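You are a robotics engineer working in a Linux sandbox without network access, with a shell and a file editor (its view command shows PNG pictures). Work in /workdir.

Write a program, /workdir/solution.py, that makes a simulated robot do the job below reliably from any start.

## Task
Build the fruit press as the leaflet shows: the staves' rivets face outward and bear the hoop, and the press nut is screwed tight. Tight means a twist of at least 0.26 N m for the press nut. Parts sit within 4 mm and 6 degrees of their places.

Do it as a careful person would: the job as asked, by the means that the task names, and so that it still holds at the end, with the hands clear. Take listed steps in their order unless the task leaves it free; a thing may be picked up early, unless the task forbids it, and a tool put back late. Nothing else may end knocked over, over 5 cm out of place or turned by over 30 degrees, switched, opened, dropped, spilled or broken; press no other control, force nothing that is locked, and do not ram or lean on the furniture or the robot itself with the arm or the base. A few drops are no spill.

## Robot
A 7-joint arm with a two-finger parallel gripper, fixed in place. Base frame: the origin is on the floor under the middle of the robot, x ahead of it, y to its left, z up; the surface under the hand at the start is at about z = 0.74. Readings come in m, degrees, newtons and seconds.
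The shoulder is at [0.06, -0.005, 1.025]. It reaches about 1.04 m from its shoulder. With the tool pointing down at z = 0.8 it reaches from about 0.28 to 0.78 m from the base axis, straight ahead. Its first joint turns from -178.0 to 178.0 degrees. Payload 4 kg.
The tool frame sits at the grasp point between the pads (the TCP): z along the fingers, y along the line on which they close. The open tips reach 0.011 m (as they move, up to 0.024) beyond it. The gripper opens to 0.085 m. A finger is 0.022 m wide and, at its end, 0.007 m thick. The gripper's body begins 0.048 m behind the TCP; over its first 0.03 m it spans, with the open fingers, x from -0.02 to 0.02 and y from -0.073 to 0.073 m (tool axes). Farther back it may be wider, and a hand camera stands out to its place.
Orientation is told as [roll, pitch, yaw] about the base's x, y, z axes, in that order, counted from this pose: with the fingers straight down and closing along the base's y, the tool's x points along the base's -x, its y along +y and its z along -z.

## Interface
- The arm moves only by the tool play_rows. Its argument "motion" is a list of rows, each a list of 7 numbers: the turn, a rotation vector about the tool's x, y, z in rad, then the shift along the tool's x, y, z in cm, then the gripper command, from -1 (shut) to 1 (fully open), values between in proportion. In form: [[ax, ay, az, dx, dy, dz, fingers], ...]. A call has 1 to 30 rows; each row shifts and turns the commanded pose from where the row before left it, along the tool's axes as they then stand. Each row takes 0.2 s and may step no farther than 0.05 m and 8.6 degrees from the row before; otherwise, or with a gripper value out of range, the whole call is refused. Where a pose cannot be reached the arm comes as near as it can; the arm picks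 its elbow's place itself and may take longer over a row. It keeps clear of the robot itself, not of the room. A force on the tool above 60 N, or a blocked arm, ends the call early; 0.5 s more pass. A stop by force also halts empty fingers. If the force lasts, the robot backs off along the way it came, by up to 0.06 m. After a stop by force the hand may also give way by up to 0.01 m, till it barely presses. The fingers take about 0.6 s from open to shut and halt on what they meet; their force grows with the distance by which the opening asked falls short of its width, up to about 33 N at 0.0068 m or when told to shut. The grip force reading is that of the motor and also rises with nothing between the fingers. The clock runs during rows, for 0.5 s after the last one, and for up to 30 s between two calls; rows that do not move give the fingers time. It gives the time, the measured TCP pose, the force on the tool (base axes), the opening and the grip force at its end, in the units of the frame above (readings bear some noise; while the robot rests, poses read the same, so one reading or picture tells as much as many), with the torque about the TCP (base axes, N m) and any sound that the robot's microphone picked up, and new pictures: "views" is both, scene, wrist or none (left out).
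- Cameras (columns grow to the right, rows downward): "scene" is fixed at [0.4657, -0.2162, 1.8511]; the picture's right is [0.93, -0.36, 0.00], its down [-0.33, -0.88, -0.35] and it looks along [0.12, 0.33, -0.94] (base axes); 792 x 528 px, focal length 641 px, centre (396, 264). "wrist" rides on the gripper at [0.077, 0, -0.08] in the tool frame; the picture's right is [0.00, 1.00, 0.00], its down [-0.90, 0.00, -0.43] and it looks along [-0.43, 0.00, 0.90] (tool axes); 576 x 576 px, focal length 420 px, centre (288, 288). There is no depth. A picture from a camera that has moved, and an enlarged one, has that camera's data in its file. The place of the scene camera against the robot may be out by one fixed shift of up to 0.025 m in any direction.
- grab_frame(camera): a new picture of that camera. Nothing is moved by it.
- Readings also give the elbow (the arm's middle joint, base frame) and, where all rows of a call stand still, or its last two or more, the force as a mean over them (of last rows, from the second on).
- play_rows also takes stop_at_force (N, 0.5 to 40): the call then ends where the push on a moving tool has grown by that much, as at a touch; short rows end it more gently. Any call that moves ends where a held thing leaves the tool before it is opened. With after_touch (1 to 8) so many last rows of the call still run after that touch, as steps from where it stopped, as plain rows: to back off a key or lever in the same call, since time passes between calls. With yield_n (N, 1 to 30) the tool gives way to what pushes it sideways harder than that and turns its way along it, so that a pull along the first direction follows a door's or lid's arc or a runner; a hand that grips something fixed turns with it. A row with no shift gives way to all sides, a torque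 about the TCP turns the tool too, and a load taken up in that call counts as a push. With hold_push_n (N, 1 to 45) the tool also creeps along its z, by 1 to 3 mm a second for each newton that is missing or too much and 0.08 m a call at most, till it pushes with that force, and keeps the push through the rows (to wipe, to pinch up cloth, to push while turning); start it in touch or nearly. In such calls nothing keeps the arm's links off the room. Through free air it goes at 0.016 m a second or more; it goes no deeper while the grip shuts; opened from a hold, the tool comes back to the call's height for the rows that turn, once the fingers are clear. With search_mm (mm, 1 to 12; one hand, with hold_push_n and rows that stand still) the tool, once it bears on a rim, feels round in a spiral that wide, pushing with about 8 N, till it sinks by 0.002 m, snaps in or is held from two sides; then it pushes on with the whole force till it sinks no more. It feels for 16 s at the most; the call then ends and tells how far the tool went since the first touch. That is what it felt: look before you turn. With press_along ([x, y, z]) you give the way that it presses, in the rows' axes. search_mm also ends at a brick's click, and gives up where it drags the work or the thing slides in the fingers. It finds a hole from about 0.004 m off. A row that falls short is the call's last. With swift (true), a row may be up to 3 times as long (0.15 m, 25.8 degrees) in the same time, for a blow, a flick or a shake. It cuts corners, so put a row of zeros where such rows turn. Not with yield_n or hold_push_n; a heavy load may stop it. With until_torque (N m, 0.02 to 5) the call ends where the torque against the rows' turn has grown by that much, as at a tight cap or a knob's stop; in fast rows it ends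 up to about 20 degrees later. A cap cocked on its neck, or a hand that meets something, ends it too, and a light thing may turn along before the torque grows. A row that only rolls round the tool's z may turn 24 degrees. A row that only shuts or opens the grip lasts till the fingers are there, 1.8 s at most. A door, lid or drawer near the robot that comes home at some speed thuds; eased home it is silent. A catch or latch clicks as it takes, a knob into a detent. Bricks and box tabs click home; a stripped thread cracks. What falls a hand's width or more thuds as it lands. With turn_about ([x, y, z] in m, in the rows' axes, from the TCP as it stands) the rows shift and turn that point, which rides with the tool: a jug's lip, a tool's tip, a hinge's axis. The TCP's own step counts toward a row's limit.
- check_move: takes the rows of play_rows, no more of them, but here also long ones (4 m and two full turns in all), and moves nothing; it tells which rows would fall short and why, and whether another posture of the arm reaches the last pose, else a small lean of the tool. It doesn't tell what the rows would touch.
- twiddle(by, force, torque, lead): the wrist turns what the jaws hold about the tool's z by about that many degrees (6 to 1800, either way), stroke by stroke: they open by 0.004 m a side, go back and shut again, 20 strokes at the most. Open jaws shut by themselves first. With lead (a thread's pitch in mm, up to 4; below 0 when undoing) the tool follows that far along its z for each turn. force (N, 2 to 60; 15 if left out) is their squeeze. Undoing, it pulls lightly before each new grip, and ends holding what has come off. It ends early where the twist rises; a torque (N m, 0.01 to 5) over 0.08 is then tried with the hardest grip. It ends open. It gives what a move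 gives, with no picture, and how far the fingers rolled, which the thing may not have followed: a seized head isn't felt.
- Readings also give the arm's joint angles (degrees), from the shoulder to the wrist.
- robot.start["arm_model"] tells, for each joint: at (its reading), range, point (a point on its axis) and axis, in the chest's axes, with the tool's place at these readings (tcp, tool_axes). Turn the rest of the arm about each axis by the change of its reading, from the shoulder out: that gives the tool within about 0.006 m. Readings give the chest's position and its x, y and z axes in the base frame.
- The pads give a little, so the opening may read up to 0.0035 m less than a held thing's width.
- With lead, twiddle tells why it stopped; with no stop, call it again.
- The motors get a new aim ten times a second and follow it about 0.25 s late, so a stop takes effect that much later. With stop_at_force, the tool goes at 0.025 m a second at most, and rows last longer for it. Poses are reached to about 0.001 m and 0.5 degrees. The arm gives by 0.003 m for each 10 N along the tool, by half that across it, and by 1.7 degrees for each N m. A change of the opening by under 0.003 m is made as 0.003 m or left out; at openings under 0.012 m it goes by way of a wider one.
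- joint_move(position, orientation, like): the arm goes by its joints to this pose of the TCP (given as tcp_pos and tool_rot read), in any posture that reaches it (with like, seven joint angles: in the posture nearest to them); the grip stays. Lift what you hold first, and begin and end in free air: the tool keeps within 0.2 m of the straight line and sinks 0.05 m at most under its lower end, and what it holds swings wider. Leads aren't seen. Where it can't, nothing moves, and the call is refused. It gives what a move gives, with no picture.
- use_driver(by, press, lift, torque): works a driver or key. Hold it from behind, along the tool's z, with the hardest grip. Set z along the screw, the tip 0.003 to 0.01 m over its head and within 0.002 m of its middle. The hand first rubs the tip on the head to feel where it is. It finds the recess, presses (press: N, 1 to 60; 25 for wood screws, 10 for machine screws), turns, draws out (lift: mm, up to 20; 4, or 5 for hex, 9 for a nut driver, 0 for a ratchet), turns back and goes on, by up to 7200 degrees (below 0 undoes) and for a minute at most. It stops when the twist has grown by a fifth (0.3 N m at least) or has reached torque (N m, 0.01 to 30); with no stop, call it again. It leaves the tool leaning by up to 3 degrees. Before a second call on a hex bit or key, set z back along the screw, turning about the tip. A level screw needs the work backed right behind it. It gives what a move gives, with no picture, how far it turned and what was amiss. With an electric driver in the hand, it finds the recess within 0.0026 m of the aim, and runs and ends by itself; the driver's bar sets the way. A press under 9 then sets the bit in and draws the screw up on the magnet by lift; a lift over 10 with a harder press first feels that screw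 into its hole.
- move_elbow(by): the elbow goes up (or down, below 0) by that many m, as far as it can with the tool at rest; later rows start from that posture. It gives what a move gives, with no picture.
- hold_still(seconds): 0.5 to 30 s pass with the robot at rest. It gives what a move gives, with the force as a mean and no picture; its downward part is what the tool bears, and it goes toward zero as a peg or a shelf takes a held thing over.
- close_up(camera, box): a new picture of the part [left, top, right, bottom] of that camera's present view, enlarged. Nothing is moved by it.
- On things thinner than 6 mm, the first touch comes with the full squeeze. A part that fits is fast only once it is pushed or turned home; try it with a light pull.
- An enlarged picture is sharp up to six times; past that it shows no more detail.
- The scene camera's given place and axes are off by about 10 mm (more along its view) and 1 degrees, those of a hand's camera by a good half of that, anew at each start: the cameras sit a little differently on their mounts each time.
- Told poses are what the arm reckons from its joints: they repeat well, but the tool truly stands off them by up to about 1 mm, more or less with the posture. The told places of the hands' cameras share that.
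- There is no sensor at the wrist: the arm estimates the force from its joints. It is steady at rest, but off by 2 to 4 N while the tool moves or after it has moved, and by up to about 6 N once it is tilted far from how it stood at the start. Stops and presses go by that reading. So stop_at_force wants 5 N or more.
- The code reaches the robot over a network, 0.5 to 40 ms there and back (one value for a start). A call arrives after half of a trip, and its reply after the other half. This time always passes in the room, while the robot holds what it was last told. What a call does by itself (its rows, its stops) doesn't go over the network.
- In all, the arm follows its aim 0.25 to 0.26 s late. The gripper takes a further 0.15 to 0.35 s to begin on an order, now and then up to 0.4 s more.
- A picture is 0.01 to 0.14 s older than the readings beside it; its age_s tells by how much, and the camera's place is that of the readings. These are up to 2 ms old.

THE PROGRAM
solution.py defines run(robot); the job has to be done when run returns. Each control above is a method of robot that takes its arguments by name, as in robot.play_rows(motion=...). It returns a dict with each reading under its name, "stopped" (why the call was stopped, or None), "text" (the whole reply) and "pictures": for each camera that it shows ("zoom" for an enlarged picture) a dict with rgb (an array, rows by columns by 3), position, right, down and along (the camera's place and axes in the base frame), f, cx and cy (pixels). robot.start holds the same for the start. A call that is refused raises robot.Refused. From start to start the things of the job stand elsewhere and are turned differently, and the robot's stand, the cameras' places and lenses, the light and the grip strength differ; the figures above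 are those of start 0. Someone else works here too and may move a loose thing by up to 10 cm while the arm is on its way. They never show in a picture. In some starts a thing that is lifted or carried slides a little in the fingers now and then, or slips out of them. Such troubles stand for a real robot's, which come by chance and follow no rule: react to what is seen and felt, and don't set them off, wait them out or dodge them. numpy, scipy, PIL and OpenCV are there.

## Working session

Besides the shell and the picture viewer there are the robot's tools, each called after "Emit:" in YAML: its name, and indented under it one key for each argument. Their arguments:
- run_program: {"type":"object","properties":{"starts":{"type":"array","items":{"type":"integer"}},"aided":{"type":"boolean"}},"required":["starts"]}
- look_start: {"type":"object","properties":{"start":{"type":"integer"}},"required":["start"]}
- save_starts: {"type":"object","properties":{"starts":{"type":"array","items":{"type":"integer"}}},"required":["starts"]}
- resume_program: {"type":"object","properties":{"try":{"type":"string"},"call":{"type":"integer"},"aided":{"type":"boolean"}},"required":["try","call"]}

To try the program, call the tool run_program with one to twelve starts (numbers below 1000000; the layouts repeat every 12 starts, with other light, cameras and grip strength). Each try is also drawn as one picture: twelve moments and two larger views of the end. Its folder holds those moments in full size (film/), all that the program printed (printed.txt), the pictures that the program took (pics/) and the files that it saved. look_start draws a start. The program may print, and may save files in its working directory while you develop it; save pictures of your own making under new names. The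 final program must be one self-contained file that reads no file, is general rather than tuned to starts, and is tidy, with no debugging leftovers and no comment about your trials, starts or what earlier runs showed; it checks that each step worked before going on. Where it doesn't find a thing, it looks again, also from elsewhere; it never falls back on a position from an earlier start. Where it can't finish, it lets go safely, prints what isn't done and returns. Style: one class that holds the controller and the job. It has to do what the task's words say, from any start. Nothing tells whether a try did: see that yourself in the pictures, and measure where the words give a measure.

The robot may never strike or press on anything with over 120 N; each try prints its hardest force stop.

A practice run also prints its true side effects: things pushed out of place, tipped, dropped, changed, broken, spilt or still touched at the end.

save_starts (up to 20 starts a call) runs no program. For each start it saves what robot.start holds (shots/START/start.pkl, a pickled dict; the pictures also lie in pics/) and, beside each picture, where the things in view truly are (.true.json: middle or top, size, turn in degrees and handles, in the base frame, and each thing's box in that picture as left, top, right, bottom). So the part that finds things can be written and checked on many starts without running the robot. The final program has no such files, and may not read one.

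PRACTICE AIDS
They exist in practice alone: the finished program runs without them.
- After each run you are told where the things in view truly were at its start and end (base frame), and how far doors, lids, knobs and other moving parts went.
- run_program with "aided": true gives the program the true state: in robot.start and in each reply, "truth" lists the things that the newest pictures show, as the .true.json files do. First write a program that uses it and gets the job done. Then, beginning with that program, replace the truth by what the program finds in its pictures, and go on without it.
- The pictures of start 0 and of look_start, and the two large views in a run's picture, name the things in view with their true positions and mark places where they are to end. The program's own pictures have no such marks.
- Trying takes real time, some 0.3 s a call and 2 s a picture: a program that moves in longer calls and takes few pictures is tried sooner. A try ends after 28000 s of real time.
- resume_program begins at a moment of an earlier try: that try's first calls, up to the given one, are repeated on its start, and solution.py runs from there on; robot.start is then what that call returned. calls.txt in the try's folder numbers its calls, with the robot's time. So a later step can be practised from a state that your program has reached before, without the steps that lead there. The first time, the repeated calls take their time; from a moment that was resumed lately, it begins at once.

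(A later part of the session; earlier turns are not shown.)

```bash
cd /workdir; cat src/50_class.py
```

```text
class PressBuilder:
    """Drives the arm and builds the fruit press."""

    def __init__(self, robot):
        self.robot = robot
        self.arm = arm_of(robot.start)
        self.reading = robot.start
        self.aim = self.tool
        self.fingers = 1.0
        picture = robot.start['pictures']['wrist']
        self.told_axes = self.tool[:3, :3].T @ camera_pose(picture)[:3, :3]
        self.mount = inv(self.tool) @ camera_pose(picture)
        self.press = None
        self.surroundings = shape()
        self.parts = []
        self.held = None
        self.missing = []
        self.mishaps = []
        self.fresh_looks = 4
        self.tight = False
        self.views = []
        self.grey = 0.0
        self.settled = True
        self.focal = picture['f'] / picture['cx']

    # ------------------------------------------------------------ moving

    @property
    def tool(self):
        return tool_pose(self.reading)

    @property
    def force(self):
        return np.array(self.reading['wrist_force'])

    def play(self, poses, free=True, **options):
        """Runs through the poses; returns whether all were played. In free air the aim is trimmed to the readings."""
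        for i in range(0, len(poses), 30):
            batch = poses[i:i + 30]
            self.reading, self.settled = self.robot.play_rows(motion=rows_for(self.aim, batch, self.fingers), **options), False
            distance, angle = apart(batch[-1], self.tool)
            if self.reading['stopped'] or distance > 0.015 or angle > rad(3):
                self.aim = self.tool
                return False
            self.aim = batch[-1]
        if free:
            self.aim = nudged(self.aim, 0.25 * twist_between(self.aim, self.tool))
        return True

    def glide(self, T, step=0.03, **options):
        """A straight move."""
        return self.play(between(self.aim, T, step), **options)

    def settle(self):
        if not self.settled:
            self.reading, self.settled = self.robot.hold_still(seconds=0.5), True

    def inch(self, T, step, force=None, **options):
        """A straight move that makes up for how far the arm stands off its aim; returns whether it went all the way."""
        if force:
            options['stop_at_force'] = force
        return self.play(between(self.aim, nudged(T, twist_between(self.tool, self.aim)), step), free=False, **options)

    def set_opening(self, opening):
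        self.fingers = float(np.clip(2 * opening / FULL_OPENING - 1, -1, 1))

    def grip(self, opening):
        self.set_opening(opening)
        self.play([self.aim], free=False)

    def world(self, but=()):
        """Everything that stands still, as one shape."""
        things = [placed(SHAPES[p.kind], p.T) for p in self.parts if p is not self.held and not any(p is b for b in but)]
        return join(placed(PRESS, self.press), self.surroundings, *things)

    def load(self):
        """The solids that move with the tool."""
        hand = join(hand_at(self.reading['width']), hand_at((self.fingers + 1) / 2 * FULL_OPENING))
        return join(hand, placed(only(SHAPES[self.held.kind], 'boxes', 'drums'), self.held.in_hand)) if self.held else hand

    def joints(self, T):
        """The joint angles of the arm's simple model at a pose near the present one."""
        now = rad(self.reading['joint angles'])
        options = postures(self.arm, T, rad(steps(90, 3)))
        if options is None:
            return now
        options = np.r_[options, options * (1, 1, 1, 1, 1, -1, 1) + np.pi * np.array([0, 0, 0, 0, 1, 0, 1])]
        options += np.round((now - options) / (2 * np.pi)) * 2 * np.pi
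        return options[np.argmin(np.linalg.norm(options - now, axis=1))]

    def route(self, start, goal, solids, cloud):
        """Poses along a clear path between two postures, raised at the shoulder as far as needed; None if there is none."""
        first, last = forward(self.arm, start)[0], forward(self.arm, goal)[0]
        ends = [(T, clearance(solids, T, cloud, self.press)) for T in (first, last)]
        for rise, ramp in ((0, 0.3), (0.12, 0.3), (0.24, 0.25), (0.24, 0.08), (0.4, 0.25), (0.4, 0.08), (0.6, 0.12)):
            def at(s):
                along = np.clip((s - 0.6 * (0.3 - ramp)) / (1 - 1.2 * (0.3 - ramp)), 0, 1)
                lift = rise * np.sin(np.pi / 2 * min(1, s / 0.3, (1 - s) / 0.3))
                return forward(self.arm, start + (goal - start) * along - lift * np.eye(7)[1])[0]

            poses, s, gap = [first], 0.0, ends[0][1]
            while s < 1 and len(poses) < 200:
                step = min(1 - s, 0.25)
                while True:
                    T = at(s + step)
                    excess = stride(poses[-1], T, np.clip(gap, 0.012, 0.045))
                    if excess <= 1:
                        break
                    step *= 0.93 / excess
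                s, gap = s + step, clearance(solids, T, cloud, self.press)
                poses.append(T)
                if gap < min([0.028] + [g - 0.002 + 0.15 * apart(T, end)[0] for end, g in ends]):
                    break
            else:
                if s >= 1:
                    return poses[1:]
        return None

    def escapes(self, T, solids, cloud):
        """Short straight ways from a pose into open space, each as a list of poses, the handiest first."""
        here, gap = posture(self.arm, T)[0], clearance(solids, T, cloud, self.press)
        ways = [(max(0.028 - gap, 0), [T])]
        for move in (0.035 * Z, -0.04 * T[:3, 2], 0.07 * Z, -0.08 * T[:3, 2], 0.12 * Z):
            poses = between(T, shift(*move) @ T, 0.018)
            gaps, there = [clearance(solids, P, cloud, self.press) for P in poses], posture(self.arm, poses[-1])[0]
            if there is not None and (here is None or effort(here, there) < 1.2) and min(gaps) > min(gap - 3 * MM, 0.012):
                ways.append((max(0.028 - gaps[-1], 0) + 0.05 * np.linalg.norm(move), [T] + poses))
        return [poses for _, poses in sorted(ways, key=lambda way: way[0])]

    def path(self, T):
        """Poses along a clear path from the present aim to T."""
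        solids, cloud = self.load(), self.world().cloud
        ways = list(itertools.product(*[enumerate(self.escapes(end, solids, cloud)) for end in (self.aim, T)]))
        for (_, out), (_, back) in sorted(ways, key=lambda pair: pair[0][0] + pair[1][0])[:10]:
            poses = self.route(self.joints(out[-1]), posture(self.arm, back[-1])[0], solids, cloud)
            if poses:
                return out[1:] + between(out[-1], poses[0], 0.048, rad(8.5)) + poses[1:] + back[-2::-1]
        raise RuntimeError('there is no clear path')

    def travel(self, T):
        """Goes to a pose by a clear path."""
        if posture(self.arm, T)[0] is None:
            raise RuntimeError('a pose is out of reach')
        for _ in range(3):
            if self.play(self.path(T)):
                return
            if self.held:
                self.check_grip()
            if self.reading['stopped']:
                raise RuntimeError('the arm was stopped: ' + str(self.reading['stopped']))
        raise RuntimeError('the arm falls short of a pose')

    def reachable(self, T, solids, cloud, margin):
        return posture(self.arm, T)[0] is not None and clearance(solids, T, cloud, self.press, margin + MM) >= margin

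    # ------------------------------------------------------------ looking

    def snap(self, box=None):
        """A wrist picture, or an enlarged part of it."""
        self.settle()
        if box is None:
            picture = self.robot.grab_frame(camera='wrist')['pictures']['wrist']
        else:
            picture = self.robot.close_up(camera='wrist', box=box)['pictures']['zoom']
        tool = pose(self.reading['tcp_pos'], camera_pose(picture)[:3, :3] @ self.told_axes.T)
        view = make_view(picture, tool @ self.mount, placed(hand_in_view(self.reading['width']), tool), self.grey)
        view.tool = tool
        return view

    def viewpoint(self, target, distance, azimuth, slant, roll):
        """The tool pose that shows the target, above the fingers in the picture, from this direction."""
        out = bearing(azimuth) * np.sin(slant) + Z * np.cos(slant)
        eye = frame(target + out * distance, -out, bearing(azimuth - np.pi / 2)) @ turn(Z, roll) @ turn(X, rad(-9))
        return eye @ inv(self.mount)

    def visit(self, poses):
        """Goes to each pose that can be reached, the nearest first, and yields there."""
        left = [(T, posture(self.arm, T)[0]) for T in poses]
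        while left:
            now = rad(self.reading['joint angles'])
            T, _ = left.pop(int(np.argmin([effort(now, q) for _, q in left])))
            try:
                self.travel(T)
            except RuntimeError:
                continue
            yield T

    def choose_views(self, points, aims, distance, count, slants=(30,), blockers=None, known=()):
        """Up to count viewpoints that, with the known views, show the points from as many sides as can be."""
        sides = np.array([bearing(a) for a in np.arange(8) * np.pi / 4])

        def worth(eye):
            local = apply(inv(eye), points)
            u, v = (local[:, :2] / np.maximum(local[:, 2:], 1e-3) * self.focal).T
            seen = (np.abs(u) < 0.92) & (v > -0.92) & ((v < 0.15) | ((v < 0.75) & (np.abs(u) < 0.35)))
            if blockers is not None:
                seen &= ~hidden(points, eye[:3, 3], blockers)
            out = eye[:3, 3] - points
            sharp = np.minimum(distance / np.linalg.norm(out, axis=1), 1) ** 2
            return (seen * sharp)[:, None] * np.clip(0.25 + unit(out) @ sides.T / 0.5, 0.1, 1)

        options = []
        for aim, azimuth, slant, roll in itertools.product(aims, np.arange(10) * np.pi / 5, slants, np.arange(4) * np.pi / 2):
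            T = self.viewpoint(aim, distance, azimuth, rad(slant), roll)
            q, strain = posture(self.arm, T)
            if q is not None and strain < 1.2:
                options.append((T, q, worth(T @ self.mount)))
        solids, cloud = self.load(), self.world().cloud
        have = sum((worth(view.eye) for view in known), np.zeros((len(points), 8)))
        chosen, postures_so_far = [], [rad(self.reading['joint angles'])]
        while options and len(chosen) < count:
            gains = [(np.exp(-have) * (1 - np.exp(-w))).sum() / (1 + 0.12 * min(effort(q, p) for p in postures_so_far)) for _, q, w in options]
            for i in np.argsort(gains)[::-1]:
                T, q, w = options[i]
                options[i] = None
                if clearance(solids, T, cloud, self.press) > 0.03:
                    chosen.append(T)
                    postures_so_far.append(q)
                    have = have + w
                    break
            options = [option for option in options if option is not None]
        return chosen

    def locate_press(self):
        """Finds the press and, from several views of it, the wrist camera's true place on the hand."""
        picture = self.robot.start['pictures']['scene']
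        scene = make_view(picture, camera_pose(picture))
        guesses = red_places(scene, TABLE_GUESS + 0.05) + [0.6 * bearing(a) + Z * (TABLE_GUESS + 0.05) for a in rad([0, 30, -30, 60, -60])]
        for guess in guesses:
            self.press = shift(guess[0], guess[1], TABLE_GUESS - TABLE)
            self.surroundings = unexplored(self.press)
            for _ in self.visit(self.choose_views(self.press[None, :3, 3], [self.press[:3, 3]], 0.48, 1, (15, 25))):
                view = self.snap()
                ring, found = find_ring(view, self.press, 0.14)
                if found > 0.6 and self.measure_press(ring):
                    return
        raise RuntimeError('the press is not to be seen')

    def measure_press(self, ring):
        self.press = pose(ring[:3, 3]) @ turn(Z, heading(ring[:3, 0]))
        self.surroundings = unexplored(self.press)
        centre, solids, cloud = self.press[:3, 3], self.load(), self.world().cloud
        back, poses = heading(-centre), []
        for azimuth, slant, roll in ((0, 40, 180), (-70, 32, 180), (70, 32, 180), (100, 32, 0), (-100, 32, 0), (180, 18, 0), (30, 30, 0)):
            options = [self.viewpoint(centre, d, back + rad(azimuth), rad(slant - less), rad(roll)) for d in (0.36, 0.41) for less in (0, 12)]
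            poses += [T for T in options if self.reachable(T, solids, cloud, 0.03)][:1]
        views, rings, wide = [], [], []
        for _ in self.visit(poses):
            wide.append(self.snap())
            view = self.snap(zoom_box(wide[-1], centre, 0.115))
            ring, found = find_ring(view, self.press, 0.028)
            if found > 0.6:
                views.append(view)
                rings.append(ring)
        if len(views) < 4:
            return False
        T, mount = rough_mount(views, rings, self.mount)
        T, mount = calibrate(RING, T, views, mount, (3, 2.5, 2, 1.5, 1.2, 1, 0.8))
        for view in wide:
            view.eye = view.tool @ mount
        turns = [T @ turn(Z, k * np.pi / 5) for k in range(10)]
        T = max(turns, key=lambda T: rate(join(RACKS, BOARD_EDGE), T, wide, np.zeros((1, 6)), 1.5 * MM)[0])
        self.press, self.mount = calibrate(PRESS, T, views + wide, mount, (1.5, 1.2, 1, 0.8, 0.7))
        self.views = wide
        return all(fit(RING, self.press, [view], (0.8,), give=[1e-5] * 6)[1] > 0.7 for view in views)

    def survey(self):
        """Takes pictures of the board and the table round it from many sides, and finds in them what is missing."""
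        points = apply(self.press, [(x, y, BOARD) for x in steps(0.55, 0.05) for y in steps(0.25, 0.05) + 0.04 if x < 0.05 or (y < 0.2 and round(x / 0.05) % 2)])
        aims = apply(self.press, [(x, y, BOARD) for x in steps(0.45, 0.15) for y in (-0.1, 0.04, 0.18)])
        views, self.views = self.views, []
        views += [self.snap() for _ in self.visit(self.choose_views(points, aims, 0.40, 22 - len(views), known=views))]
        self.grey = board_tint(views, self.press)
        for view in views:
            view.grey = self.grey
        picture = self.robot.grab_frame(camera='scene')['pictures']['scene']
        scene = make_view(picture, camera_pose(picture))
        scene.grey = board_tint([scene], self.press)
        self.surroundings = backdrop(views + [scene], self.press)
        self.take_stock(views, apply(self.press, (0, 0.06, 0)), (0.62, 0.28))

    def look_round(self, centre, radius, count):
        """Takes pictures of a spot from several sides and brings what is known of the parts there up to date."""
        points = centre + radius * np.array([(x, y, 0) for x in steps(0.8, 0.4) for y in steps(0.8, 0.4)])
        poses = self.choose_views(points, [centre], 0.22 + radius, count, (20, 35, 50), self.world())
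        self.take_stock([self.snap() for _ in self.visit(poses)], centre, (radius + 0.03, radius + 0.03))

    def inspect(self, stave):
        """Looks at a stave's faces till it is sure where the rivet is."""
        blockers = join(self.world([stave]), placed(SLAT, stave.T))
        heads = rivet_places(stave.T)[stave.signs > stave.signs[0] - 2]
        for _ in self.visit(self.choose_views(heads, [stave.T[:3, 3]], 0.25, 4, (30, 50), blockers)):
            self.confirm(stave, self.snap())
            if stave.sure:
                return
        stave.setbacks += 1

    def lacking(self):
        return {kind: count - sum(p.kind == kind for p in self.parts) for kind, count in COUNTS.items()}

    def lose(self, part):
        """Takes a part off the list of those whose places are known."""
        self.parts = [p for p in self.parts if p is not part]
        self.missing.append(part)
        self.held = None if part is self.held else self.held

    def take_stock(self, views, centre, reach):
        """Checks the loose parts round the centre against new views, and looks in them for the parts that are lacking."""
        for part in list(self.parts):
            if not part.fitted and (np.abs(self.press[:3, :2].T @ (part.T[:3, 3] - centre)) < reach).all():
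                seen = candidate(part.kind, part.T, views, self.world([part]))
                if seen.credit > 0.45 and len(seen.views) > 2:
                    part.T, part.views = seen.T, seen.views[:6]
                elif len(showing(views, part.T[:3, 3])) > 2:
                    self.lose(part)
        hints = self.missing + [Record(kind=p.kind, T=T) for p in self.missing if p.kind == self.due() != 'stave' for T in self.seats(p.kind)]
        found = detect(views, self.press, self.world(), self.lacking(), centre, reach, hints)
        for part in found:
            former = min([p for p in self.missing if p.kind == part.kind], key=lambda p: apart(p.T, part.T)[0], default=None)
            if former:
                self.missing = [p for p in self.missing if p is not former]
                part.setbacks = former.setbacks
            part.fitted, part.views = self.in_place(part), part.views[:6]
        self.parts += found
        for view in views:
            view.maps.clear()
```

```bash
cd /workdir; cat src/55_plan.py
```

```text
    # ------------------------------------------------------------ planning

    def headroom(self, kind, T, cloud):
        """How far a part has to rise from T to be well above what stands close by."""
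        skin = apply(T, SHAPES[kind].cloud)
        near = cloud[np.abs(cloud[:, :2] - T[:2, 3]).max(1) < 0.15]
        close = np.isfinite(cKDTree(skin[::3, :2]).query(near[:, :2], distance_upper_bound=0.04)[0])
        return max(0.045, near[close, 2].max(initial=0) + 0.024 - skin[:, 2].min())

    def site(self, kind, T, cloud, name, cost=0.0, entry=0.0, lifts=None):
        """A place where a part lies or may be put. entry is how far above it the part first meets what guides it."""
        far = np.linalg.norm(cloud[:, :2] - T[:2, 3], axis=1)
        cloud = cloud[far < np.interp(cloud[:, 2] - self.press[2, 3], (-0.03, 0.1), (0.2, 0.5))]
        lifts = lifts or [Z * self.headroom(kind, T, cloud)]
        return Record(kind=kind, T=T, name=name, cost=cost, entry=entry, lifts=lifts, cloud=cloud, known={})

    def things_near(self, part):
        return [placed(PRESS, self.press)] + [placed(SHAPES[p.kind], p.T) for p in self.parts if p is not part and apart(p.T, part.T)[0] < 0.22]

    def source(self, part, T):
        """The site from which a loose part is taken if it lies at T; None if it cannot be lifted there."""
        cloud, first = self.world([part]).cloud, way_out(part.kind, T, self.things_near(part))
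        if first is None:
            return None
        rise = self.headroom(part.kind, shift(*first) @ T, cloud) - 0.012
        return self.site(part.kind, T, cloud, 'source', lifts=[first, first + rise * Z])

    def vacant(self, part, T, margin):
        """Whether the part could come down to T without touching a loose part."""
        loose = [p for p in self.parts if p is not part and not p.fitted and apart(p.T, T)[0] < 0.3]
        solids = join(*[placed(SHAPES[p.kind], p.T) for p in loose])
        return all(gap_between(part.kind, shift(z=z) @ T, solids) > margin for z in (0, 0.02, 0.04, 0.07, 0.1))

    def seats(self, kind):
        """The places of a kind of part in the press; those of the blocks follow the plate's pegs."""
        base = self.press
        for plate in (p for p in self.parts if p.kind == 'plate' and p.fitted and kind == 'block'):
            base = pose((*plate.T[:2, 3], self.press[2, 3])) @ turn(Z, heading(plate.T[:3, 0]))
        return seats_of(kind, base)

    def goal_sites(self, part):
        """The free places of a part in the press, in each way that it may be turned there."""
        kind, cloud, sites = part.kind, self.world([part]).cloud, []
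        taken = [p.T[:3, 3] for p in self.parts if p.fitted and p.kind == kind and p is not part]
        for T in self.seats(kind):
            others = np.linalg.norm(np.reshape(taken, (-1, 3)) - T[:3, 3], axis=1)
            if others.min(initial=1) > 0.015 and self.vacant(part, T, MM):
                site = self.site(kind, T, cloud, 'press', entry=(SEATS[kind][1] - SEATS[kind][0]) * MM + underside(kind, T))
                site.T = shift(z=5 * MM * (kind == 'washer')) @ T
                sites += [Record(**{**vars(site), 'T': site.T @ R, 'cost': 0.3 * (R[2, 2] * part.T[2, 2] < -0.5)}) for R in likenesses(kind)]
        return sites

    def rack_sites(self, part):
        """The free slots of the racks, for a stave with its rivet end up."""
        cloud, sites = self.world([part]).cloud, []
        for x, y in RACK_SLOTS:
            T = self.press @ shift(x * MM, y * MM, BOARD + 55 * MM)
            if self.vacant(part, T, 6 * MM):
                site = self.site('stave', T, cloud, 'rack', entry=RACK_TOP - BOARD)
                sites += [site, Record(**{**vars(site), 'T': T @ turn(Z, np.pi)})]
        return sites

    def flat_sites(self, part, attitudes, margin=0.008):
        """Roomy spots on the bare board or table, in easy reach, for a part in each of the attitudes and turned all round."""
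        kind, cloud, sites = part.kind, self.world([part]).cloud, []
        spots = apply(self.press, [(x, y, 0) for x in steps(0.52, 0.02) for y in steps(0.2, 0.02) + 0.06])
        spots[:, 2] = ground(self.press, spots)
        obstacles = cKDTree(cloud[:, :2])
        for R, k in itertools.product(attitudes, range(12)):
            R = turn(Z, k * np.pi / 6) @ R
            outline_points = apply(R, SHAPES[kind].cloud)[::len(SHAPES[kind].cloud) // 30, :2]
            room = obstacles.query(spots[:, None, :2] + outline_points, distance_upper_bound=0.1)[0].min(1)
            awkward = np.abs(np.linalg.norm(spots[:, :2], axis=1) - 0.56) / 0.2 + 3 * np.exp(-room / 0.025) + (spots[:, 2] < self.press[2, 3] + BOARD) * 0.3
            for i in peaks(spots, (room > margin) / (1 + awkward), 0.12, 3):
                sites.append(self.site(kind, pose(spots[i] + Z * (underside(kind, R) + 3 * MM)) @ R, cloud, 'flat', 0.5 * awkward[i]))
        return sites

    def rough_costs(self, site, poses):
        """For many grasps at once, a lower bound of what it costs to use them at a site."""
        tools = site.T @ poses
        leans = np.arccos(np.clip(-tools[:, 2, 2], -1, 1))
        reach = np.linalg.norm(tools[:, :3, 3] - self.arm.lengths[2] * tools[:, :3, 2] - self.arm.shoulder, axis=1)
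        return np.where((leans < STEEPEST) & (reach < 0.985 * sum(self.arm.lengths[:2])), site.cost + (leans / rad(65)) ** 2, np.inf)

    def access(self, site, grasp, width):
        """How deep a grasp may go at a site with a wide and with a narrow gap, and what reaching there costs."""
        T = site.T @ grasp
        key = (np.rint(T * 2000).astype(int).tobytes(), width)
        if key not in site.known:
            site.known[key] = self.try_access(site, T, width) or (-1, -1, np.inf)
        return site.known[key]

    def try_access(self, site, T, width):
        span = apply(T, hand_corners(width))
        margin = 0.3 * MM if site.kind == 'washer' else 1.5 * MM
        depth = ((span[:, 2] - ground(self.press, span) - margin) / -T[2, 2]).min()
        local = apply(inv(T), site.cloud)
        heights, local = site.cloud[local[:, 2] > -0.3, 2], local[local[:, 2] > -0.3]
        narrow = min(depth, free_depth(local, width, NARROW_GAP))
        if narrow < DEPTHS[0]:
            return None
        there = T @ shift(z=min(narrow, 0.015))
        reached = [posture(self.arm, P) for P in (there, there @ shift(z=-STANDOFF), shift(*site.lifts[-1]) @ there)]
        if any(q is None or effort(q, reached[0][0]) > 1.2 for q, _ in reached):
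            return None
        _, elbow, wrist = forward(self.arm, reached[0][0])
        forearm = shape(drums=np.r_[(elbow + wrist) / 2, unit(elbow - wrist), self.arm.lengths[1] / 2 + 0.04, 0.06])
        if distances(site.cloud[site.cloud[:, 2] > wrist[2] - 0.08], forearm).min(initial=1) < 0.01:
            return None
        above = local[heights > span[:, 2].min() - 0.03]
        for a, b in zip([np.zeros(3)] + site.lifts, site.lifts):
            for share in spread(0, 1, 0.009 / np.linalg.norm(b - a))[1:]:
                narrow = min(narrow, free_depth(above - (a + share * (b - a)) @ T[:3, :3], width, NARROW_GAP))
        cost = 0.5 * max(strain for _, strain in reached)
        cost += 1.5 * sum(apart(T, P)[1] < rad(12) and (np.abs(apply(inv(T), P[:3, 3])) < (0.01, 0.01, 0.04)).all() for P in self.mishaps)
        if site.entry:
            cost += min(self.blindness(site, T @ shift(z=min(narrow, 0.008)), width) / (0.5 * MM), 6)
        return min(narrow, free_depth(local, width, WIDE_GAP)), narrow, cost

    def blindness(self, site, tool, width):
        """How far out the wrist camera may be about where the held part's foot is, just before it enters its guide."""
        raised = shift(z=site.entry + 7 * MM)
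        tool, T = raised @ tool, raised @ site.T
        view = Record(eye=tool @ self.mount, f=self.focal * 288, centre=np.full(2, 288), size=np.full(2, 576), hand=placed(hand_in_view(width), tool))
        fitted = join(*[placed(only(SHAPES[p.kind], 'boxes'), p.T) for p in self.parts if p.fitted])
        t = trace(placed(only(body_of(site.kind), 'wire', 'rods', 'balls', 'boxes', 'drums'), T), view, fitted)

        def slides(points):
            return np.stack(np.broadcast_arrays(np.cross(tool[:3, 1], points - tool[:3, 3]), tool[:3, 0], tool[:3, 2]), -2)

        J = dot(slides(t.points), ways_across(view, t)[:, None])
        foot = slides(T[:3, 3] - Z * underside(site.kind, T))[:, :2]
        return np.sqrt(np.trace(foot.T @ np.linalg.inv(J.T @ J / (0.5 * MM) ** 2 + np.diag(np.array([0.1, 0.005, 0.005]) ** -2)) @ foot))

    def transfer(self, source, targets, ceiling, onward=None, grasps=None):
        """The cheapest way, below the ceiling, to take a part from its source to one of the targets with one grasp.

        onward(target) is the cost of going on from there."""
        grasps, later = grasps or grasps_of(source.kind), {}
        least = grasps.costs.min(1)
        bounds = np.array([least + self.rough_costs(source, grasps.poses) + self.rough_costs(t, grasps.poses) for t in targets]).reshape(-1, len(least))
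        queue = [(bounds[t, g], 0, t, g) for t, g in zip(*np.nonzero(bounds < ceiling))]
        heapq.heapify(queue)
        while queue:
            cost, stage, t, g = heapq.heappop(queue)
            if cost > ceiling:
                break
            wide, narrow, extra = self.access(source, grasps.poses[g], grasps.widths[g])
            limit = 1.0
            if stage:
                _, limit, more = self.access(targets[t], grasps.poses[g], grasps.widths[g])
                extra += more
            holds = grasps.costs[g] + np.where(DEPTHS <= wide, 0, 0.6) + np.where(DEPTHS <= min(narrow, limit), 0, np.inf)
            depth = DEPTHS[np.argmin(holds)]
            if stage == 3 or (stage == 2 and onward is None):
                return Record(source=source, target=targets[t], grasp=grasps.poses[g] @ shift(z=depth), width=grasps.widths[g],
                              gap=WIDE_GAP if depth <= wide else NARROW_GAP, cost=cost)
            if stage == 2:
                later[t] = later[t] if t in later else onward(targets[t])
                extra += later[t]
            cost = bounds[t, g] - least[g] + holds.min() + extra
            if cost < ceiling:
                heapq.heappush(queue, (cost, stage + 1, t, g))
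        return None

    def upright_sites(self, part):
        """Places where a part can wait, the right way up, for a better grasp."""
        if part.kind == 'stave':
            return self.rack_sites(part)
        return self.flat_sites(part, [UPSIDE_DOWN if part.T[2, 2] < 0 and part.kind not in ONE_WAY_UP else np.eye(4)])

    def lying_sites(self, part):
        return self.flat_sites(part, LYING.get(part.kind, []))

    def onward(self, targets, ceiling, otherwise=np.inf):
        """A function that tells what it costs to go on from a site to the best of the targets."""
        def cost(site):
            T = shift(z=-3 * MM * (site.name == 'flat')) @ site.T
            move = self.transfer(Record(**{**vars(site), 'T': T, 'cost': 0.0}), targets, ceiling)
            return 0.25 * move.cost if move else otherwise
        return cost

    def drag_for(self, part):
        """A short slide under the fingertips after which a part can be grasped."""
        things, cloud, spots = self.things_near(part), self.world([part]).cloud, self.flat_sites(part, [pose(axes=part.T[:3, :3])])
        for far, k in itertools.product((0.007, 0.014, 0.028, 0.05, 0.1, 0.16), range(8)):
            slide = far * bearing(heading(part.T[:3, 2]) + k * np.pi / 4)
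            if not passable(part.kind, part.T, things, [unit(slide) * d for d in spread(0, far + 2 * MM, 7 * MM)]):
                continue
            after = self.source(part, shift(*slide) @ part.T)
            if after and (self.transfer(after, spots, 5.5) or self.transfer(after, spots, 5.5, grasps=rough_grasps(part.kind, after.T))):
                site = self.site(part.kind, part.T, cloud, 'drag', lifts=[slide])
                for T in pressing_poses(part.kind, part.T):
                    if (self.try_access(site, T, 0.0) or (0, 0))[1] > 1.5 * MM:
                        return Record(part=part, tool=T, slide=slide, way='drag')
        return None

    def next_move(self, parts, their_turn=True):
        """The best move that brings one of the parts nearer to its place, or into it if it is their turn; None if there is none."""
        options = []
        for part in sorted(parts, key=lambda p: (p.setbacks // 2, not guided(p.kind, inv(self.press) @ p.T), -p.T[2, 3])):
            source = self.source(part, part.T)
            sites = [functools.cache(functools.partial(f, part)) for f in (self.goal_sites, self.upright_sites, self.lying_sites)]
            options += [(part, source, sites)] if source else []
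        for stages in (((0, 4.0), (1, 4.5)), ((2, 5.5),), ((0, 8.0), (1, 8.0), (2, 9.0))):
            for (part, source, sites), (stage, ceiling) in itertools.product(options, stages):
                onward = self.onward(sites[stage - 1](), stages[0][1] - 1.5 * (len(stages) < 2)) if stage else None
                move = (stage or (part.sure and their_turn)) and self.transfer(source, sites[stage](), ceiling, onward)
                if move:
                    return Record(**vars(move), part=part, way='firm')
        for part, source, sites in options:
            spots = self.flat_sites(part, [pose(axes=part.T[:3, :3])], 0.02)
            move = self.transfer(source, spots, 12.0, self.onward(sites[1](), 4.0, 1.5), rough_grasps(part.kind, part.T))
            if move:
                return Record(**vars(move), part=part, way='rough')
        return next(filter(None, map(self.drag_for, parts)), None)

    def refuge(self):
        """The best site at which the held part can be left with the grasp as it is."""
        part, grasp = self.held, inv(self.held.in_hand)
        sites = self.upright_sites(part) + self.lying_sites(part)
        for sites in (sites, self.flat_sites(part, [pose(axes=part.T[:3, :3])], 0.02)):
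            costs = [self.grasp_cost(site, grasp, part.width) for site in sites]
            if min(costs, default=np.inf) < np.inf:
                return sites[np.argmin(costs)]
        raise RuntimeError(f'there is nowhere to put the {part.kind} down')

    def grasp_cost(self, site, grasp, width):
        """What it costs to be at a site with a grasp that is no longer free to choose."""
        cost = self.rough_costs(site, grasp[None])[0]
        _, depth, more = self.access(site, grasp, width) if cost < np.inf else (-1, -1, 0)
        return cost + more if depth > -1.5 * MM else np.inf
```

```bash
cd /workdir; cat src/60_act.py src/70_job.py
```

```text
    # ------------------------------------------------------------ handling

    def in_place(self, part):
        """Whether a part sits in one of its places in the press; the nut's place is anywhere on the thread."""
        if part.kind == 'press nut':
            local = inv(self.press) @ part.T
            return guided(part.kind, local) and TIGHT_NUT - 4 * MM < local[2, 3] < (SEATS[part.kind][0] + 4) * MM
        return part.sure and any(apart(part.T, T)[0] < 3.2 * MM and min(apart(part.T, T @ R)[1] for R in likenesses(part.kind, 120)) < rad(5)
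                                 for T in self.seats(part.kind))

    def confirm(self, part, view):
        """Fits a part to a close view; raises if it is not where it was known to be."""
        blockers = self.world([part])
        in_press = np.linalg.norm((part.T - self.press)[:2, 3]) < 0.07
        give = (0.05,) * 3 + (0.002,) * 3 if part.views else (0.004, 0.004, 0.02) + ((3e-4, 3e-4, 6e-4) if in_press else (8e-4, 8e-4, 2e-4))
        T, _ = fit(body_of(part.kind), part.T, [view] + part.views, (2, 1.2, 0.8), blockers, give)
        part.credit = edge_credit(part.kind, T, [view], blockers)
        if part.credit < 0.36:
            self.lose(part)
            raise RuntimeError(f'the {part.kind} is not where it was')
        part.T = T
        if part.kind == 'stave':
            read_rivet(part, [view], blockers)

    def measure_hold(self, view):
        """Finds how the held part sits between the fingers, where it may have slid or turned."""
        part, back, pivot = self.held, inv(view.tool), shift(z=0.012)
        own = Record(**{**vars(view), 'eye': self.mount, 'hand': placed(view.hand, back)})
        blockers = placed(only(self.world(), 'boxes', 'drums'), back)
        s = placed(body_of(part.kind), inv(pivot) @ part.in_hand)
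        slides = twist_grid(ry=rad(steps(20, 2)), x=steps(0.012, 0.0015), z=steps(0.015, 0.0015))
        options = []
        for start, doubt in ((pivot, 0), (best_of(s, pivot, [own], slides, 1.0 * MM, blockers)[0], 0.08)):
            T, _ = fit(s, start, [own], (2, 1.2, 0.8, 0.6), blockers, (0.002, 0.012, 0.002, 0.0008, 0.0001, 0.0008), 1e-6)
            T = T @ inv(pivot) @ part.in_hand
            options.append((edge_credit(part.kind, T, [own], blockers) - doubt - 5 * apart(T, part.in_hand)[0], T))
        part.credit, part.in_hand = max(options, key=lambda option: option[0])

    def check_grip(self):
        """Raises if the held part has left the fingers."""
        part = self.held
        part.T = self.tool @ part.in_hand
        if self.reading['width'] < max(part.width - 5 * MM, 0.4 * part.width):
            self.lose(part)
            raise RuntimeError(f'the {part.kind} has slipped out of the fingers')

    def withdraw(self):
        """Draws the open hand back along its axis."""
        self.inch(self.tool @ shift(z=-0.02), 0.007)
        self.glide(self.aim @ shift(z=0.02 - STANDOFF))

    def close_in(self, T):
        """Slides the open fingers gently up to a grasp; returns whether they got there."""
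        self.inch(T @ shift(z=-0.03), 0.02)
        if self.inch(T @ shift(z=-0.008), 0.005, 8) or self.inch(T @ shift(z=-0.008), 0.002, 6):
            self.inch(T, 0.002, 6)
        return (inv(T) @ self.tool)[2, 3] > -3 * MM

    def take(self, move):
        """Closes the fingers on a part; returns False if a close look shows that the move has to be planned anew."""
        part, planned, sure = move.part, move.part.T @ move.grasp, move.part.sure
        self.set_opening(move.width + 2 * move.gap)
        self.travel(planned @ shift(z=-STANDOFF))
        self.confirm(part, self.snap())
        T = part.T @ move.grasp
        if apart(T, planned)[0] > 2.5 * MM or apart(T, planned)[1] > rad(10) or sure > part.sure:
            return False
        self.mishaps.append(T)
        if not self.close_in(T):
            self.withdraw()
            self.lose(part)
            raise RuntimeError(f'the fingers met something on their way to the {part.kind}')
        off = twist_between(np.eye(4), inv(T) @ self.tool)
        self.grip(0)
        part.firm = move.way == 'firm'
        if not max(1.5 * MM, part.firm * (move.width - 4.5 * MM)) < self.reading['width'] < move.width + 2.5 * MM:
            self.grip(move.width + 2 * move.gap)
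            self.withdraw()
            self.lose(part)
            raise RuntimeError(f'the fingers did not close on the {part.kind} as they should')
        self.mishaps.pop()
        self.held, part.views, part.fitted, part.width = part, [], False, move.width if part.firm else 8 * MM
        part.in_hand = inv(move.grasp @ nudged(np.eye(4), off * (0, 1, 0, 1, 0, 1)))
        return True

    def lift(self, source):
        start = self.tool
        for lift, step, force in zip(source.lifts, (0.004, 0.012), (20, None)):
            self.inch(shift(*lift) @ start, step, force)
            self.check_grip()

    def sight(self, site, view):
        """The site's pose as the view shows it, going by the socket, slot, pegs or spindle that is to take the part."""
        held = self.held
        guides = join(placed(PRESS, self.press), *[placed(SHAPES[p.kind], p.T) for p in self.parts if p.fitted])
        if (held.kind, site.name) == ('block', 'press'):
            guides.wire = join(*[placed(SHAPES[p.kind], p.T) for p in self.parts if p.kind == 'plate']).wire
        mouth = site.T[:3, 3] + Z * (site.entry - underside(held.kind, site.T))
        guides.wire = guides.wire[np.linalg.norm(guides.wire[:, :3] - mouth, axis=1) < 0.11]
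        blockers = join(placed(SHAPES[held.kind], view.tool @ held.in_hand), *[placed(SHAPES[p.kind], p.T) for p in self.parts if not p.fitted and p is not held])
        T, _ = fit(placed(guides, shift(*-mouth)), shift(*mouth), [view], (1.5, 1.0, 0.7), blockers, (1e-5,) * 3 + (0.0004, 0.0004, 0.0001), 1e-6)
        return shift(*T[:3, 3] - mouth) @ site.T

    def bring(self, T, height, step, force=None):
        """Moves the held part to this height above the pose T; returns the height at which it then is."""
        self.inch(shift(z=height) @ T @ inv(self.held.in_hand), step, force)
        self.check_grip()
        return self.held.T[2, 3] - T[2, 3]

    def insert(self, site):
        """Lowers the held part into its socket or slot or onto its spindle or pegs, feeling round if it does not go in."""
        toward = unit((self.tool @ self.mount)[:3, 2] * (1, 1, 0) + 1e-6 * X)
        self.bring(site.T, site.entry + 0.022, 0.015)
        for along, across in PROBES:
            self.bring(site.T, site.entry + 0.007, 0.005, 8)
            view = self.snap()
            self.measure_hold(view)
            T = shift(*(along * toward + across * np.cross(Z, toward)) * MM) @ self.sight(site, view)
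            inside = max(site.entry - 0.009, 0.002)
            legs = ((site.entry + 0.0045, 0.002), (site.entry + 0.002, 0.002), (inside, 0.001))
            if all(self.bring(T, height, step, 6) < height + 2.5 * MM for height, step in legs):
                break
        else:
            return False
        T = shift(*(self.held.T[:3, 3] - T[:3, 3]) * (0.5, 0.5, 0)) @ T
        for force in (10, 14, 18):
            if self.held.T[2, 3] - T[2, 3] > 0.007:
                self.bring(T, 0.004, 0.005, force)
        return self.bring(T, -0.003, 0.001, 7) < 3 * MM

    def lay(self, site):
        """Lowers the held part onto the bare board or table; returns whether it got there."""
        self.bring(site.T, 0.03, 0.012)
        self.bring(site.T, 0.006, 0.005, 8)
        return self.bring(site.T, -0.007, 0.0015, 5) < (2 * MM if self.held.firm else 0.02)

    def release(self):
        part, self.held = self.held, None
        self.grip(self.reading['width'] + 2 * NARROW_GAP + 2 * MM)
        self.withdraw()
        return part

    def put(self, site):
        """Carries the held part to a site and leaves it there; raises, still holding it, if it does not go in."""
        part, hover = self.held, shift(*site.lifts[-1]) @ site.T
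        self.travel(hover @ inv(part.in_hand))
        self.check_grip()
        if part.firm:
            self.measure_hold(self.snap())
        if self.grasp_cost(site, inv(part.in_hand), part.width if part.firm else self.reading['width']) == np.inf:
            raise RuntimeError(f'the {part.kind} has slid too far in the fingers')
        if not (self.insert(site) if site.entry else self.lay(site)):
            self.mishaps.append(site.T @ inv(part.in_hand))
            self.bring(hover, 0, 0.008)
            raise RuntimeError(f'the {part.kind} does not go in')
        part.T = shift(z=-{'flat': 3, 'press': 5 * (part.kind == 'washer')}.get(site.name, 0) * MM) @ site.T
        self.release()
        if part.firm:
            self.confirm(part, self.snap())
            part.fitted = self.in_place(part)
        else:
            self.lose(part)

    def drag(self, move):
        """Slides a part along the ground under the shut fingertips."""
        self.set_opening(0)
        self.travel(move.tool @ shift(z=-STANDOFF))
        self.confirm(move.part, self.snap())
        self.inch(move.tool @ shift(z=-0.008), 0.02)
        self.inch(move.tool @ shift(z=0.006), 0.001, 6)
        self.play(between(self.aim, shift(*move.slide) @ self.aim, 0.003), free=False, stop_at_force=20)
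        self.withdraw()
        self.mishaps.append(move.tool)
        move.part.T = shift(*move.slide) @ move.part.T
        self.lose(move.part)

    def make(self, move):
        try:
            if move.way == 'drag':
                self.drag(move)
            elif self.take(move):
                self.lift(move.source)
                self.put(move.target)
        except RuntimeError:
            move.part.setbacks += 1
            raise

    def nut_grasp(self, nut):
        """The upright grasp across the nut's bar from which the wrist can turn clockwise the farthest."""
        grasps = [turn(Z, angle) @ pose(0.016 * Z, DOWN) for angle in (0, np.pi)]
        rolls = [-np.inf if q is None else q[6] for q, _ in (posture(self.arm, nut.T @ grasp) for grasp in grasps)]
        return Record(part=nut, grasp=grasps[np.argmax(rolls)], width=32 * MM, gap=WIDE_GAP, way='firm')

    def wind(self, angle, rows, **options):
        """Turns the held nut clockwise; returns whether it went all the way."""
        start = self.tool
        self.play([self.aim @ turn(Z, angle * (k + 1) / rows) for k in range(rows)], free=False, **options)
        return apart(start @ turn(Z, angle), self.tool)[1] < rad(4)

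    def screw(self, nut):
        """Gives the nut up to half a turn, and notes when it has become tight."""
        nut.T = pose((*self.press[:2, 3], nut.T[2, 3])) @ turn(Z, heading(nut.T[:3, 0]))
        if not self.take(self.nut_grasp(nut)):
            return
        room = rad(self.reading['joint angles'][6] + 150)
        if not self.wind(np.clip(room, 0.5, np.pi), 30, hold_push_n=8, until_torque=0.55):
            for _ in range(10):
                self.settle()
                self.tight = self.reading['moment'][2] > TIGHT_TWIST
                if self.tight or not self.wind(rad(4), 2):
                    break
        self.check_grip()
        self.release()
        nut.fitted = self.in_place(nut)

    # ------------------------------------------------------------ the job

    def due(self):
        """The kind of part whose turn it is; None once all are fitted."""
        return next((kind for kind, count in COUNTS.items() if sum(p.fitted and p.kind == kind for p in self.parts) < count), None)

    def search(self, part):
        """Looks for a part round the place where it was last, ever farther out."""
        part.searches += 1
        if part.searches > 2:
            return self.survey()
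        place = part.T[:3, 3]
        self.look_round(np.r_[place[:2], min(place[2], ground(self.press, place) + 0.04)], 0.03 + 0.08 * part.searches, 3 + 3 * part.searches)

    def make_room(self, parts):
        """A move that takes another loose part out of the way of these, or of the press."""
        spots = np.array([p.T[:3, 3] for p in parts] + [self.press[:3, 3]])
        others = [(np.linalg.norm(spots - p.T[:3, 3], axis=1).min(), i) for i, p in enumerate(self.parts) if not p.fitted and not any(p is q for q in parts)]
        return next(filter(None, (self.next_move([self.parts[i]], False) for far, i in sorted(others) if far < 0.16)), None)

    def advance(self):
        """Does the next thing that brings the job on; returns False if there is nothing that could."""
        kind = self.due()
        loose = [p for p in self.parts if p.kind == kind and not p.fitted]
        sought = [p for p in self.missing if p.searches < (3 if loose or p.kind != kind else 5)]
        doubtful = [p for p in loose if not p.sure and p.setbacks < 2 and abs(p.T[2, 2]) > 0.98]
        if self.held:
            self.put(self.refuge())
        elif kind is None:
            self.screw(next(p for p in self.parts if p.kind == 'press nut'))
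        elif sought:
            self.search(sought[0])
        elif doubtful:
            self.inspect(doubtful[0])
        elif loose and (move := self.next_move(loose) or self.make_room(loose)):
            self.make(move)
        elif self.fresh_looks:
            self.fresh_looks -= 1
            self.survey()
        else:
            return False
        return True

    def assemble(self):
        """Fits the parts in the leaflet's order and tightens the nut, going on after whatever goes wrong."""
        for _ in range(MOST_STEPS):
            try:
                if self.tight or not self.advance():
                    return
            except (RuntimeError, self.robot.Refused) as trouble:
                print('Setback:', trouble)
```

```bash
cd /workdir; cat dev/harness.py dev/t2.py dev/res.sh dev/build.py dev/both.sh dev/ed.py dev/pv.py dev/p1.py
```

```text
import fcntl,ctypes,resource,time,pickle,traceback,os
def dumpview(v): return dict(rgb=v.rgb,f=v.f,centre=v.centre,eye=v.eye,tool=getattr(v,'tool',None),hand=vars(v.hand),grey=v.grey)
def undumpview(v):
    w=make_view(dict(rgb=v['rgb'],f=v['f'],cx=v['centre'][0]+.5,cy=v['centre'][1]+.5),v['eye'],Record(**v['hand']),v['grey']);w.tool=v['tool'];return w
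class Spy:
    def __init__(s,robot,n=0): s.robot=robot;s.start=robot.start;s.Refused=robot.Refused;s.n=n;s.pics=0;s.truth=[]
    def __getattr__(s,name):
        def f(**k):
            t0=time.time();r=getattr(s.robot,name)(**k);s.n+=1;SPENT[name]=SPENT.get(name,0)+time.time()-t0
            if r.get('truth'): s.truth=r['truth']
            if r.get('pictures'): s.pics+=1
            if name=='hold_still' and abs(r['moment'][2])>.4: LOG('   hold Mz',r['moment'][2])
            if name=='play_rows':
                LOG(f"   #{s.n} r{len(k['motion'])} {' '.join(f'{a[:6]}={b}' for a,b in k.items() if a!='motion')} t{r['clock']} F{r['wrist_force']} Mz{r['moment'][2]} w{r['width']*1000:.1f} z{r['tcp_pos'][2]} {(r['stopped'] or '')[:70]} {r.get('sound') or ''}")
            return r
        return f
def LOG(*a):
    with open('log.txt','a') as f: print(*a,file=f)
def mm(v): return np.round(np.asarray(v)*1000,1).tolist()
def dtw(A,B):
    t=twist_between(A,B);return f'{np.round(np.degrees(t[:3]),1).tolist()} {mm(t[3:])}'
class Dev(PressBuilder):
    def light_state(s):
        d={k:v for k,v in vars(s).items() if k not in('robot','views','reading')}
        d['reading']={k:v for k,v in s.reading.items() if k not in('pictures','truth')}
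        d['parts']=[Record(**{**vars(p),'views':[],'is_held':p is s.held}) for p in s.parts];d['missing']=[Record(**{**vars(p),'views':[]}) for p in s.missing];d['held']=None
        d['surroundings']=shape(cloud=s.surroundings.cloud.astype(np.float32))
        return d
    def checkpoint(s,tag=''):
        d=s.light_state();os.makedirs('ck',exist_ok=True)
        for p,q in zip(s.parts,d['parts']):
            for v in p.views[:6]:
                if not hasattr(v,'file'):
                    v.file=os.path.abspath(f'ck/v{s.robot.n}_{id(v)}.pkl');pickle.dump(dumpview(v),open(v.file,'wb'))
                q.views.append(v.file)
        d['n']=s.robot.n;pickle.dump(d,open(f'ck/{s.robot.n}.pkl','wb'));LOG(f'CHECKPOINT {s.robot.n} {tag} clock {s.reading["clock"]} real {time.time()-T0:.0f} cpu {time.process_time():.0f} rss {resource.getrusage(0).ru_maxrss//1024} { {k[:4]:round(v) for k,v in SPENT.items()} }')
    def snap(s,box=None):
        v=super().snap(box)
        if s.parts and KEEP:
            os.makedirs('ck',exist_ok=True);d=s.light_state();d['surroundings']=shape();pickle.dump((dumpview(v),d,s.robot.truth),open(f'ck/p{s.robot.n}.pkl','wb'))
        return v
    def confirm(s,part,view):
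        T=part.T
        try: super().confirm(part,view)
        finally: LOG(f'  p{s.robot.n} confirm {part.kind} credit {part.credit:.2f} {dtw(T,part.T)}',part.signs.round(1) if part.kind=='stave' else '')
    def measure_hold(s,view):
        T=s.held.in_hand;super().measure_hold(view);LOG(f'  p{s.robot.n} hold credit {s.held.credit:.2f} {dtw(T,s.held.in_hand)}')
    def sight(s,site,view):
        T=super().sight(site,view);LOG(f'  p{s.robot.n} sight {mm(T[:3,3]-site.T[:3,3])}');return T
    def bring(s,T,height,step,force=None):
        h=super().bring(T,height,step,force);LOG(f'  bring {height*1000:.1f} -> {dtw(T,s.held.T)}');return h
    def take_stock(s,views,centre,reach):
        n=[p for p in s.parts];os.makedirs('ck',exist_ok=True)
        for v in views:
            v.file=os.path.abspath(f'ck/v{s.robot.n}_{id(v)}.pkl');pickle.dump(dumpview(v),open(v.file,'wb'))
        pickle.dump(([v.file for v in views],centre,reach,s.light_state()),open(f'ck/s{s.robot.n}.pkl','wb'))
        with open('/tmp/stock.lock','w') as lock:
            fcntl.flock(lock,fcntl.LOCK_EX);super().take_stock(views,centre,reach);ctypes.CDLL('libc.so.6').malloc_trim(0)
        LOG(f'  stock s{s.robot.n} {len(views)} views; new',[(p.kind[:5],round(float(p.credit),2),np.round(1000*apply(inv(s.press),p.T[:3,3])).astype(int).tolist(),int(p.sure),int(p.fitted)) for p in s.parts if not any(p is q for q in n)],'lacking',{k:v for k,v in s.lacking().items() if v})
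    def make(s,m):
        if m.way=='drag': t=f"drag {mm(m.slide)} l{np.degrees(lean(-m.tool[:3,2])):.0f}"
        else:
            a,b=m.part.T@m.grasp,m.target.T@m.grasp
            t=f"{m.part.kind}>{m.target.name} {m.way} c{m.cost:.1f} w{m.width*1000:.0f} g{m.gap*1000:.0f} l{np.degrees(lean(-a[:3,2])):.0f}/{np.degrees(lean(-b[:3,2])):.0f} sure {m.part.sure} to {mm(apply(inv(s.press),m.target.T[:3,3]))}"
        s.checkpoint();LOG('MOVE',t,'from',mm(apply(inv(s.press),m.part.T[:3,3])))
        super().make(m)
    def advance(s):
        try: return super().advance()
        except Exception as e:
            LOG('TROUBLE',s.robot.n,repr(e))
            if not isinstance(e,(RuntimeError,s.robot.Refused)): LOG(traceback.format_exc())
            raise
    def screw(s,n): s.checkpoint();LOG('SCREW',mm(n.T[2,3]-s.press[2,3]));super().screw(n)
    def search(s,p): s.checkpoint();LOG('SEARCH',p.kind,p.searches,mm(apply(inv(s.press),p.T[:3,3])));super().search(p)
    def inspect(s,p): s.checkpoint();LOG('INSPECT',p.signs.round(1),mm(apply(inv(s.press),p.T[:3,3])));super().inspect(p)
    def refuge(s): s.checkpoint();r=super().refuge();LOG('REFUGE',r.name,mm(apply(inv(s.press),r.T[:3,3])));return r
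    def next_move(s,parts,*a):
        t=time.process_time();m=super().next_move(parts,*a)
        if not m: s.checkpoint();LOG('NOMOVE',[p.kind for p in parts],round(time.process_time()-t))
        return m
def restore(d,robot=None):
    B=Dev.__new__(Dev);B.__dict__.update(d);B.views=[];B.robot=robot;B.surroundings=shape(cloud=B.surroundings.cloud.astype(float))
    cache={}
    for p in B.parts:
        for f in p.views:
            if f not in cache: cache[f]=undumpview(pickle.load(open(f,'rb')));cache[f].file=f
        p.views=[cache[f] for f in p.views]
        if p.is_held: B.held=p
    return B
def begin(robot,path=None):
    if path is None: return Dev(Spy(robot))
    d=pickle.load(open(path,'rb'));return restore(d,Spy(robot,d['n']))
SPENT={};T0=time.time();KEEP=True
def run(robot):
    B=begin(robot);B.locate_press();B.survey();B.checkpoint('surveyed')
    B.assemble()
    B.checkpoint('end');print('due',B.due(),'tight',B.tight)
# res.sh RUN CALL [STEPS] [python to run first] : build a dev solution that resumes from a checkpoint
cd /workdir; d=$(ls -d runs/$1*); 
cat > tmp/t_res.py <<EOT
MOST_STEPS=${3:-110}
def run(robot):
    B=begin(robot,'/workdir/$d/ck/$2.pkl')
    $4
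    B.assemble()
    B.checkpoint('end');print('due',B.due(),'tight',B.tight)
EOT
python3 dev/build.py 99 dev/harness.py tmp/t_res.py; echo $d
import glob,sys
upto=sys.argv[1] if len(sys.argv)>1 else '99'
txt=''.join(open(f).read() for f in sorted(glob.glob('/workdir/src/*.py')) if f.split('/')[-1][:2]<=upto)
for extra in sys.argv[2:]: txt+='\n'+open(extra).read()
compile(txt,'solution.py','exec')
open('/workdir/solution.py','w').write(txt)
export OMP_NUM_THREADS=1 OPENBLAS_NUM_THREADS=1
python3 $1 0 1 2 3 4 5 > ../tmp/o1 2>&1 & python3 $1 6 7 8 9 10 11 > ../tmp/o2 2>&1; wait; cat ../tmp/o1 ../tmp/o2
def sub(f,a,b):
    f='/workdir/'+(f if '/' in f else [g for g in __import__('glob').glob('src/*.py',root_dir='/workdir') if g[4:].startswith(f)][0])
    t=open(f).read();assert t.count(a)==1,(f,t.count(a),a);open(f,'w').write(t.replace(a,b))
def cut(f,a,b,new):
    f='/workdir/'+(f if '/' in f else [g for g in __import__('glob').glob('src/*.py',root_dir='/workdir') if g[4:].startswith(f)][0])
    t=open(f).read();assert t.count(a)==1,(f,t.count(a),a);i=t.index(a);j=t.index(b,i+1) if b else len(t);open(f,'w').write(t[:i]+new+t[j:])
from lib import *
load('99');exec(open('/workdir/dev/harness.py').read());LOG=lambda *a:None
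import glob
def rundir(r): return glob.glob(f'/workdir/runs/{int(r):03d}_*')[0] if str(r).isdigit() else glob.glob(f'/workdir/runs/{r}*')[0]
def shot(r,n):
    v,d,truth=pickle.load(open(f'{rundir(r)}/ck/p{n}.pkl','rb'));B=restore(d);B.truth=truth;return undumpview(v),B
def overlay(v,shapes,k=1.0,blockers=None):
    im=cv2.resize(v.rgb,None,fx=k,fy=k,interpolation=cv2.INTER_CUBIC)
    for j,s in enumerate(shapes):
        if not len(s.wire):continue
        t=trace(s,v,blockers)
        for p in t.pixels: cv2.circle(im,tuple(int((x+.5)*k*16-8) for x in p),14,[(0,255,0),(0,128,255),(255,0,255),(255,255,0)][j%4],-1,cv2.LINE_AA,4)
    return im
if __name__=='__main__':
    ims=[]
    for n in sys.argv[2:]:
        v,B=shot(sys.argv[1],n)
        H=placed(SHAPES[B.held.kind],v.tool@B.held.in_hand) if B.held else shape()
        im=overlay(v,[join(*[placed(SHAPES[p.kind],p.T) for p in B.parts if p is not B.held]),placed(PRESS,B.press),H],1.0,join(B.world(),H));cv2.putText(im,n,(5,20),0,.7,(255,255,255),2);ims.append(im)
    mont(ims,'/workdir/tmp/pv.png',min(3,len(ims)))
from lib import *
load('99')
def offline(s):
    d=pickle.load(open(f'/workdir/data/s{s}.pkl','rb'))
    B=PressBuilder(Record(start=pickle.load(open(f'/workdir/shots/{s}/start.pkl','rb'))))
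    B.press,B.mount=d['press'],d['mount'];B.surroundings=shape(cloud=pickle.load(open(f'/workdir/data/b{s}.pkl','rb')))
    B.parts=[Record(**p,setbacks=0,signs=np.zeros(4)) for p in pickle.load(open(f'/workdir/data/f{s}.pkl','rb'))]
    return B
def tell(B,m):
    if m.way=='drag': return f"drag {np.round(m.slide*1000)} l{np.degrees(lean(-m.tool[:3,2])):.0f}"
    a,b=m.part.T@m.grasp,m.target.T@m.grasp
    return f"{m.part.kind[:5]}>{m.target.name}{'' if m.way=='firm' else ' ROUGH'} c{m.cost:.1f} w{m.width*1000:.0f} g{m.gap*1000:.0f} l{np.degrees(lean(-a[:3,2])):.0f}/{np.degrees(lean(-b[:3,2])):.0f}"+('S' if m.source.lifts[0][2]<.99*np.linalg.norm(m.source.lifts[0]) else '')
if __name__=='__main__':
  for s in map(int,sys.argv[1:]):
    B=offline(s);out=[];n=0;t0=time.time()
    for kind in COUNTS:
        for _ in range(45):
            todo=[p for p in B.parts if p.kind==kind and not p.fitted]
            if not todo: break
            t=time.time();m=B.next_move(todo)
            if not m:
                out.append(f'!!!{kind} x{len(todo)} {[(i,round(float(np.hypot(*p.T[:2,3])),2)) for i,p in enumerate(B.parts) if any(p is q for q in todo)]} {time.time()-t:.0f}s')
                for p,T in zip(todo,seats_of(kind,B.press)):p.T=T;p.fitted=True
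                break
            n+=1
            if m.way!='firm' or m.cost>4 or time.time()-t>9: out.append(f"#{[p is m.part for p in B.parts].index(True)} "+tell(B,m)+f' {time.time()-t:.0f}s')
            if m.way=='drag': m.part.T=shift(*m.slide)@m.part.T;continue
            m.part.T=m.target.T;m.part.fitted=m.target.name=='press';m.part.sure=True
            if m.target.name=='flat':
                T=m.part.T
                if m.way=='rough' and kind=='stave':
                    R=LYING['stave'][int(T[2,1]<0)];R=turn(Z,heading(T[:3,2])-heading(R[:3,2]))@R
                    m.part.T=pose((*T[:2,3],ground(B.press,T[:3,3])+underside(kind,R)))@R
                else: m.part.T=shift(z=-.003)@T
    print(s,n,f'{time.time()-t0:.0f}s',' | '.join(out),flush=True)
```

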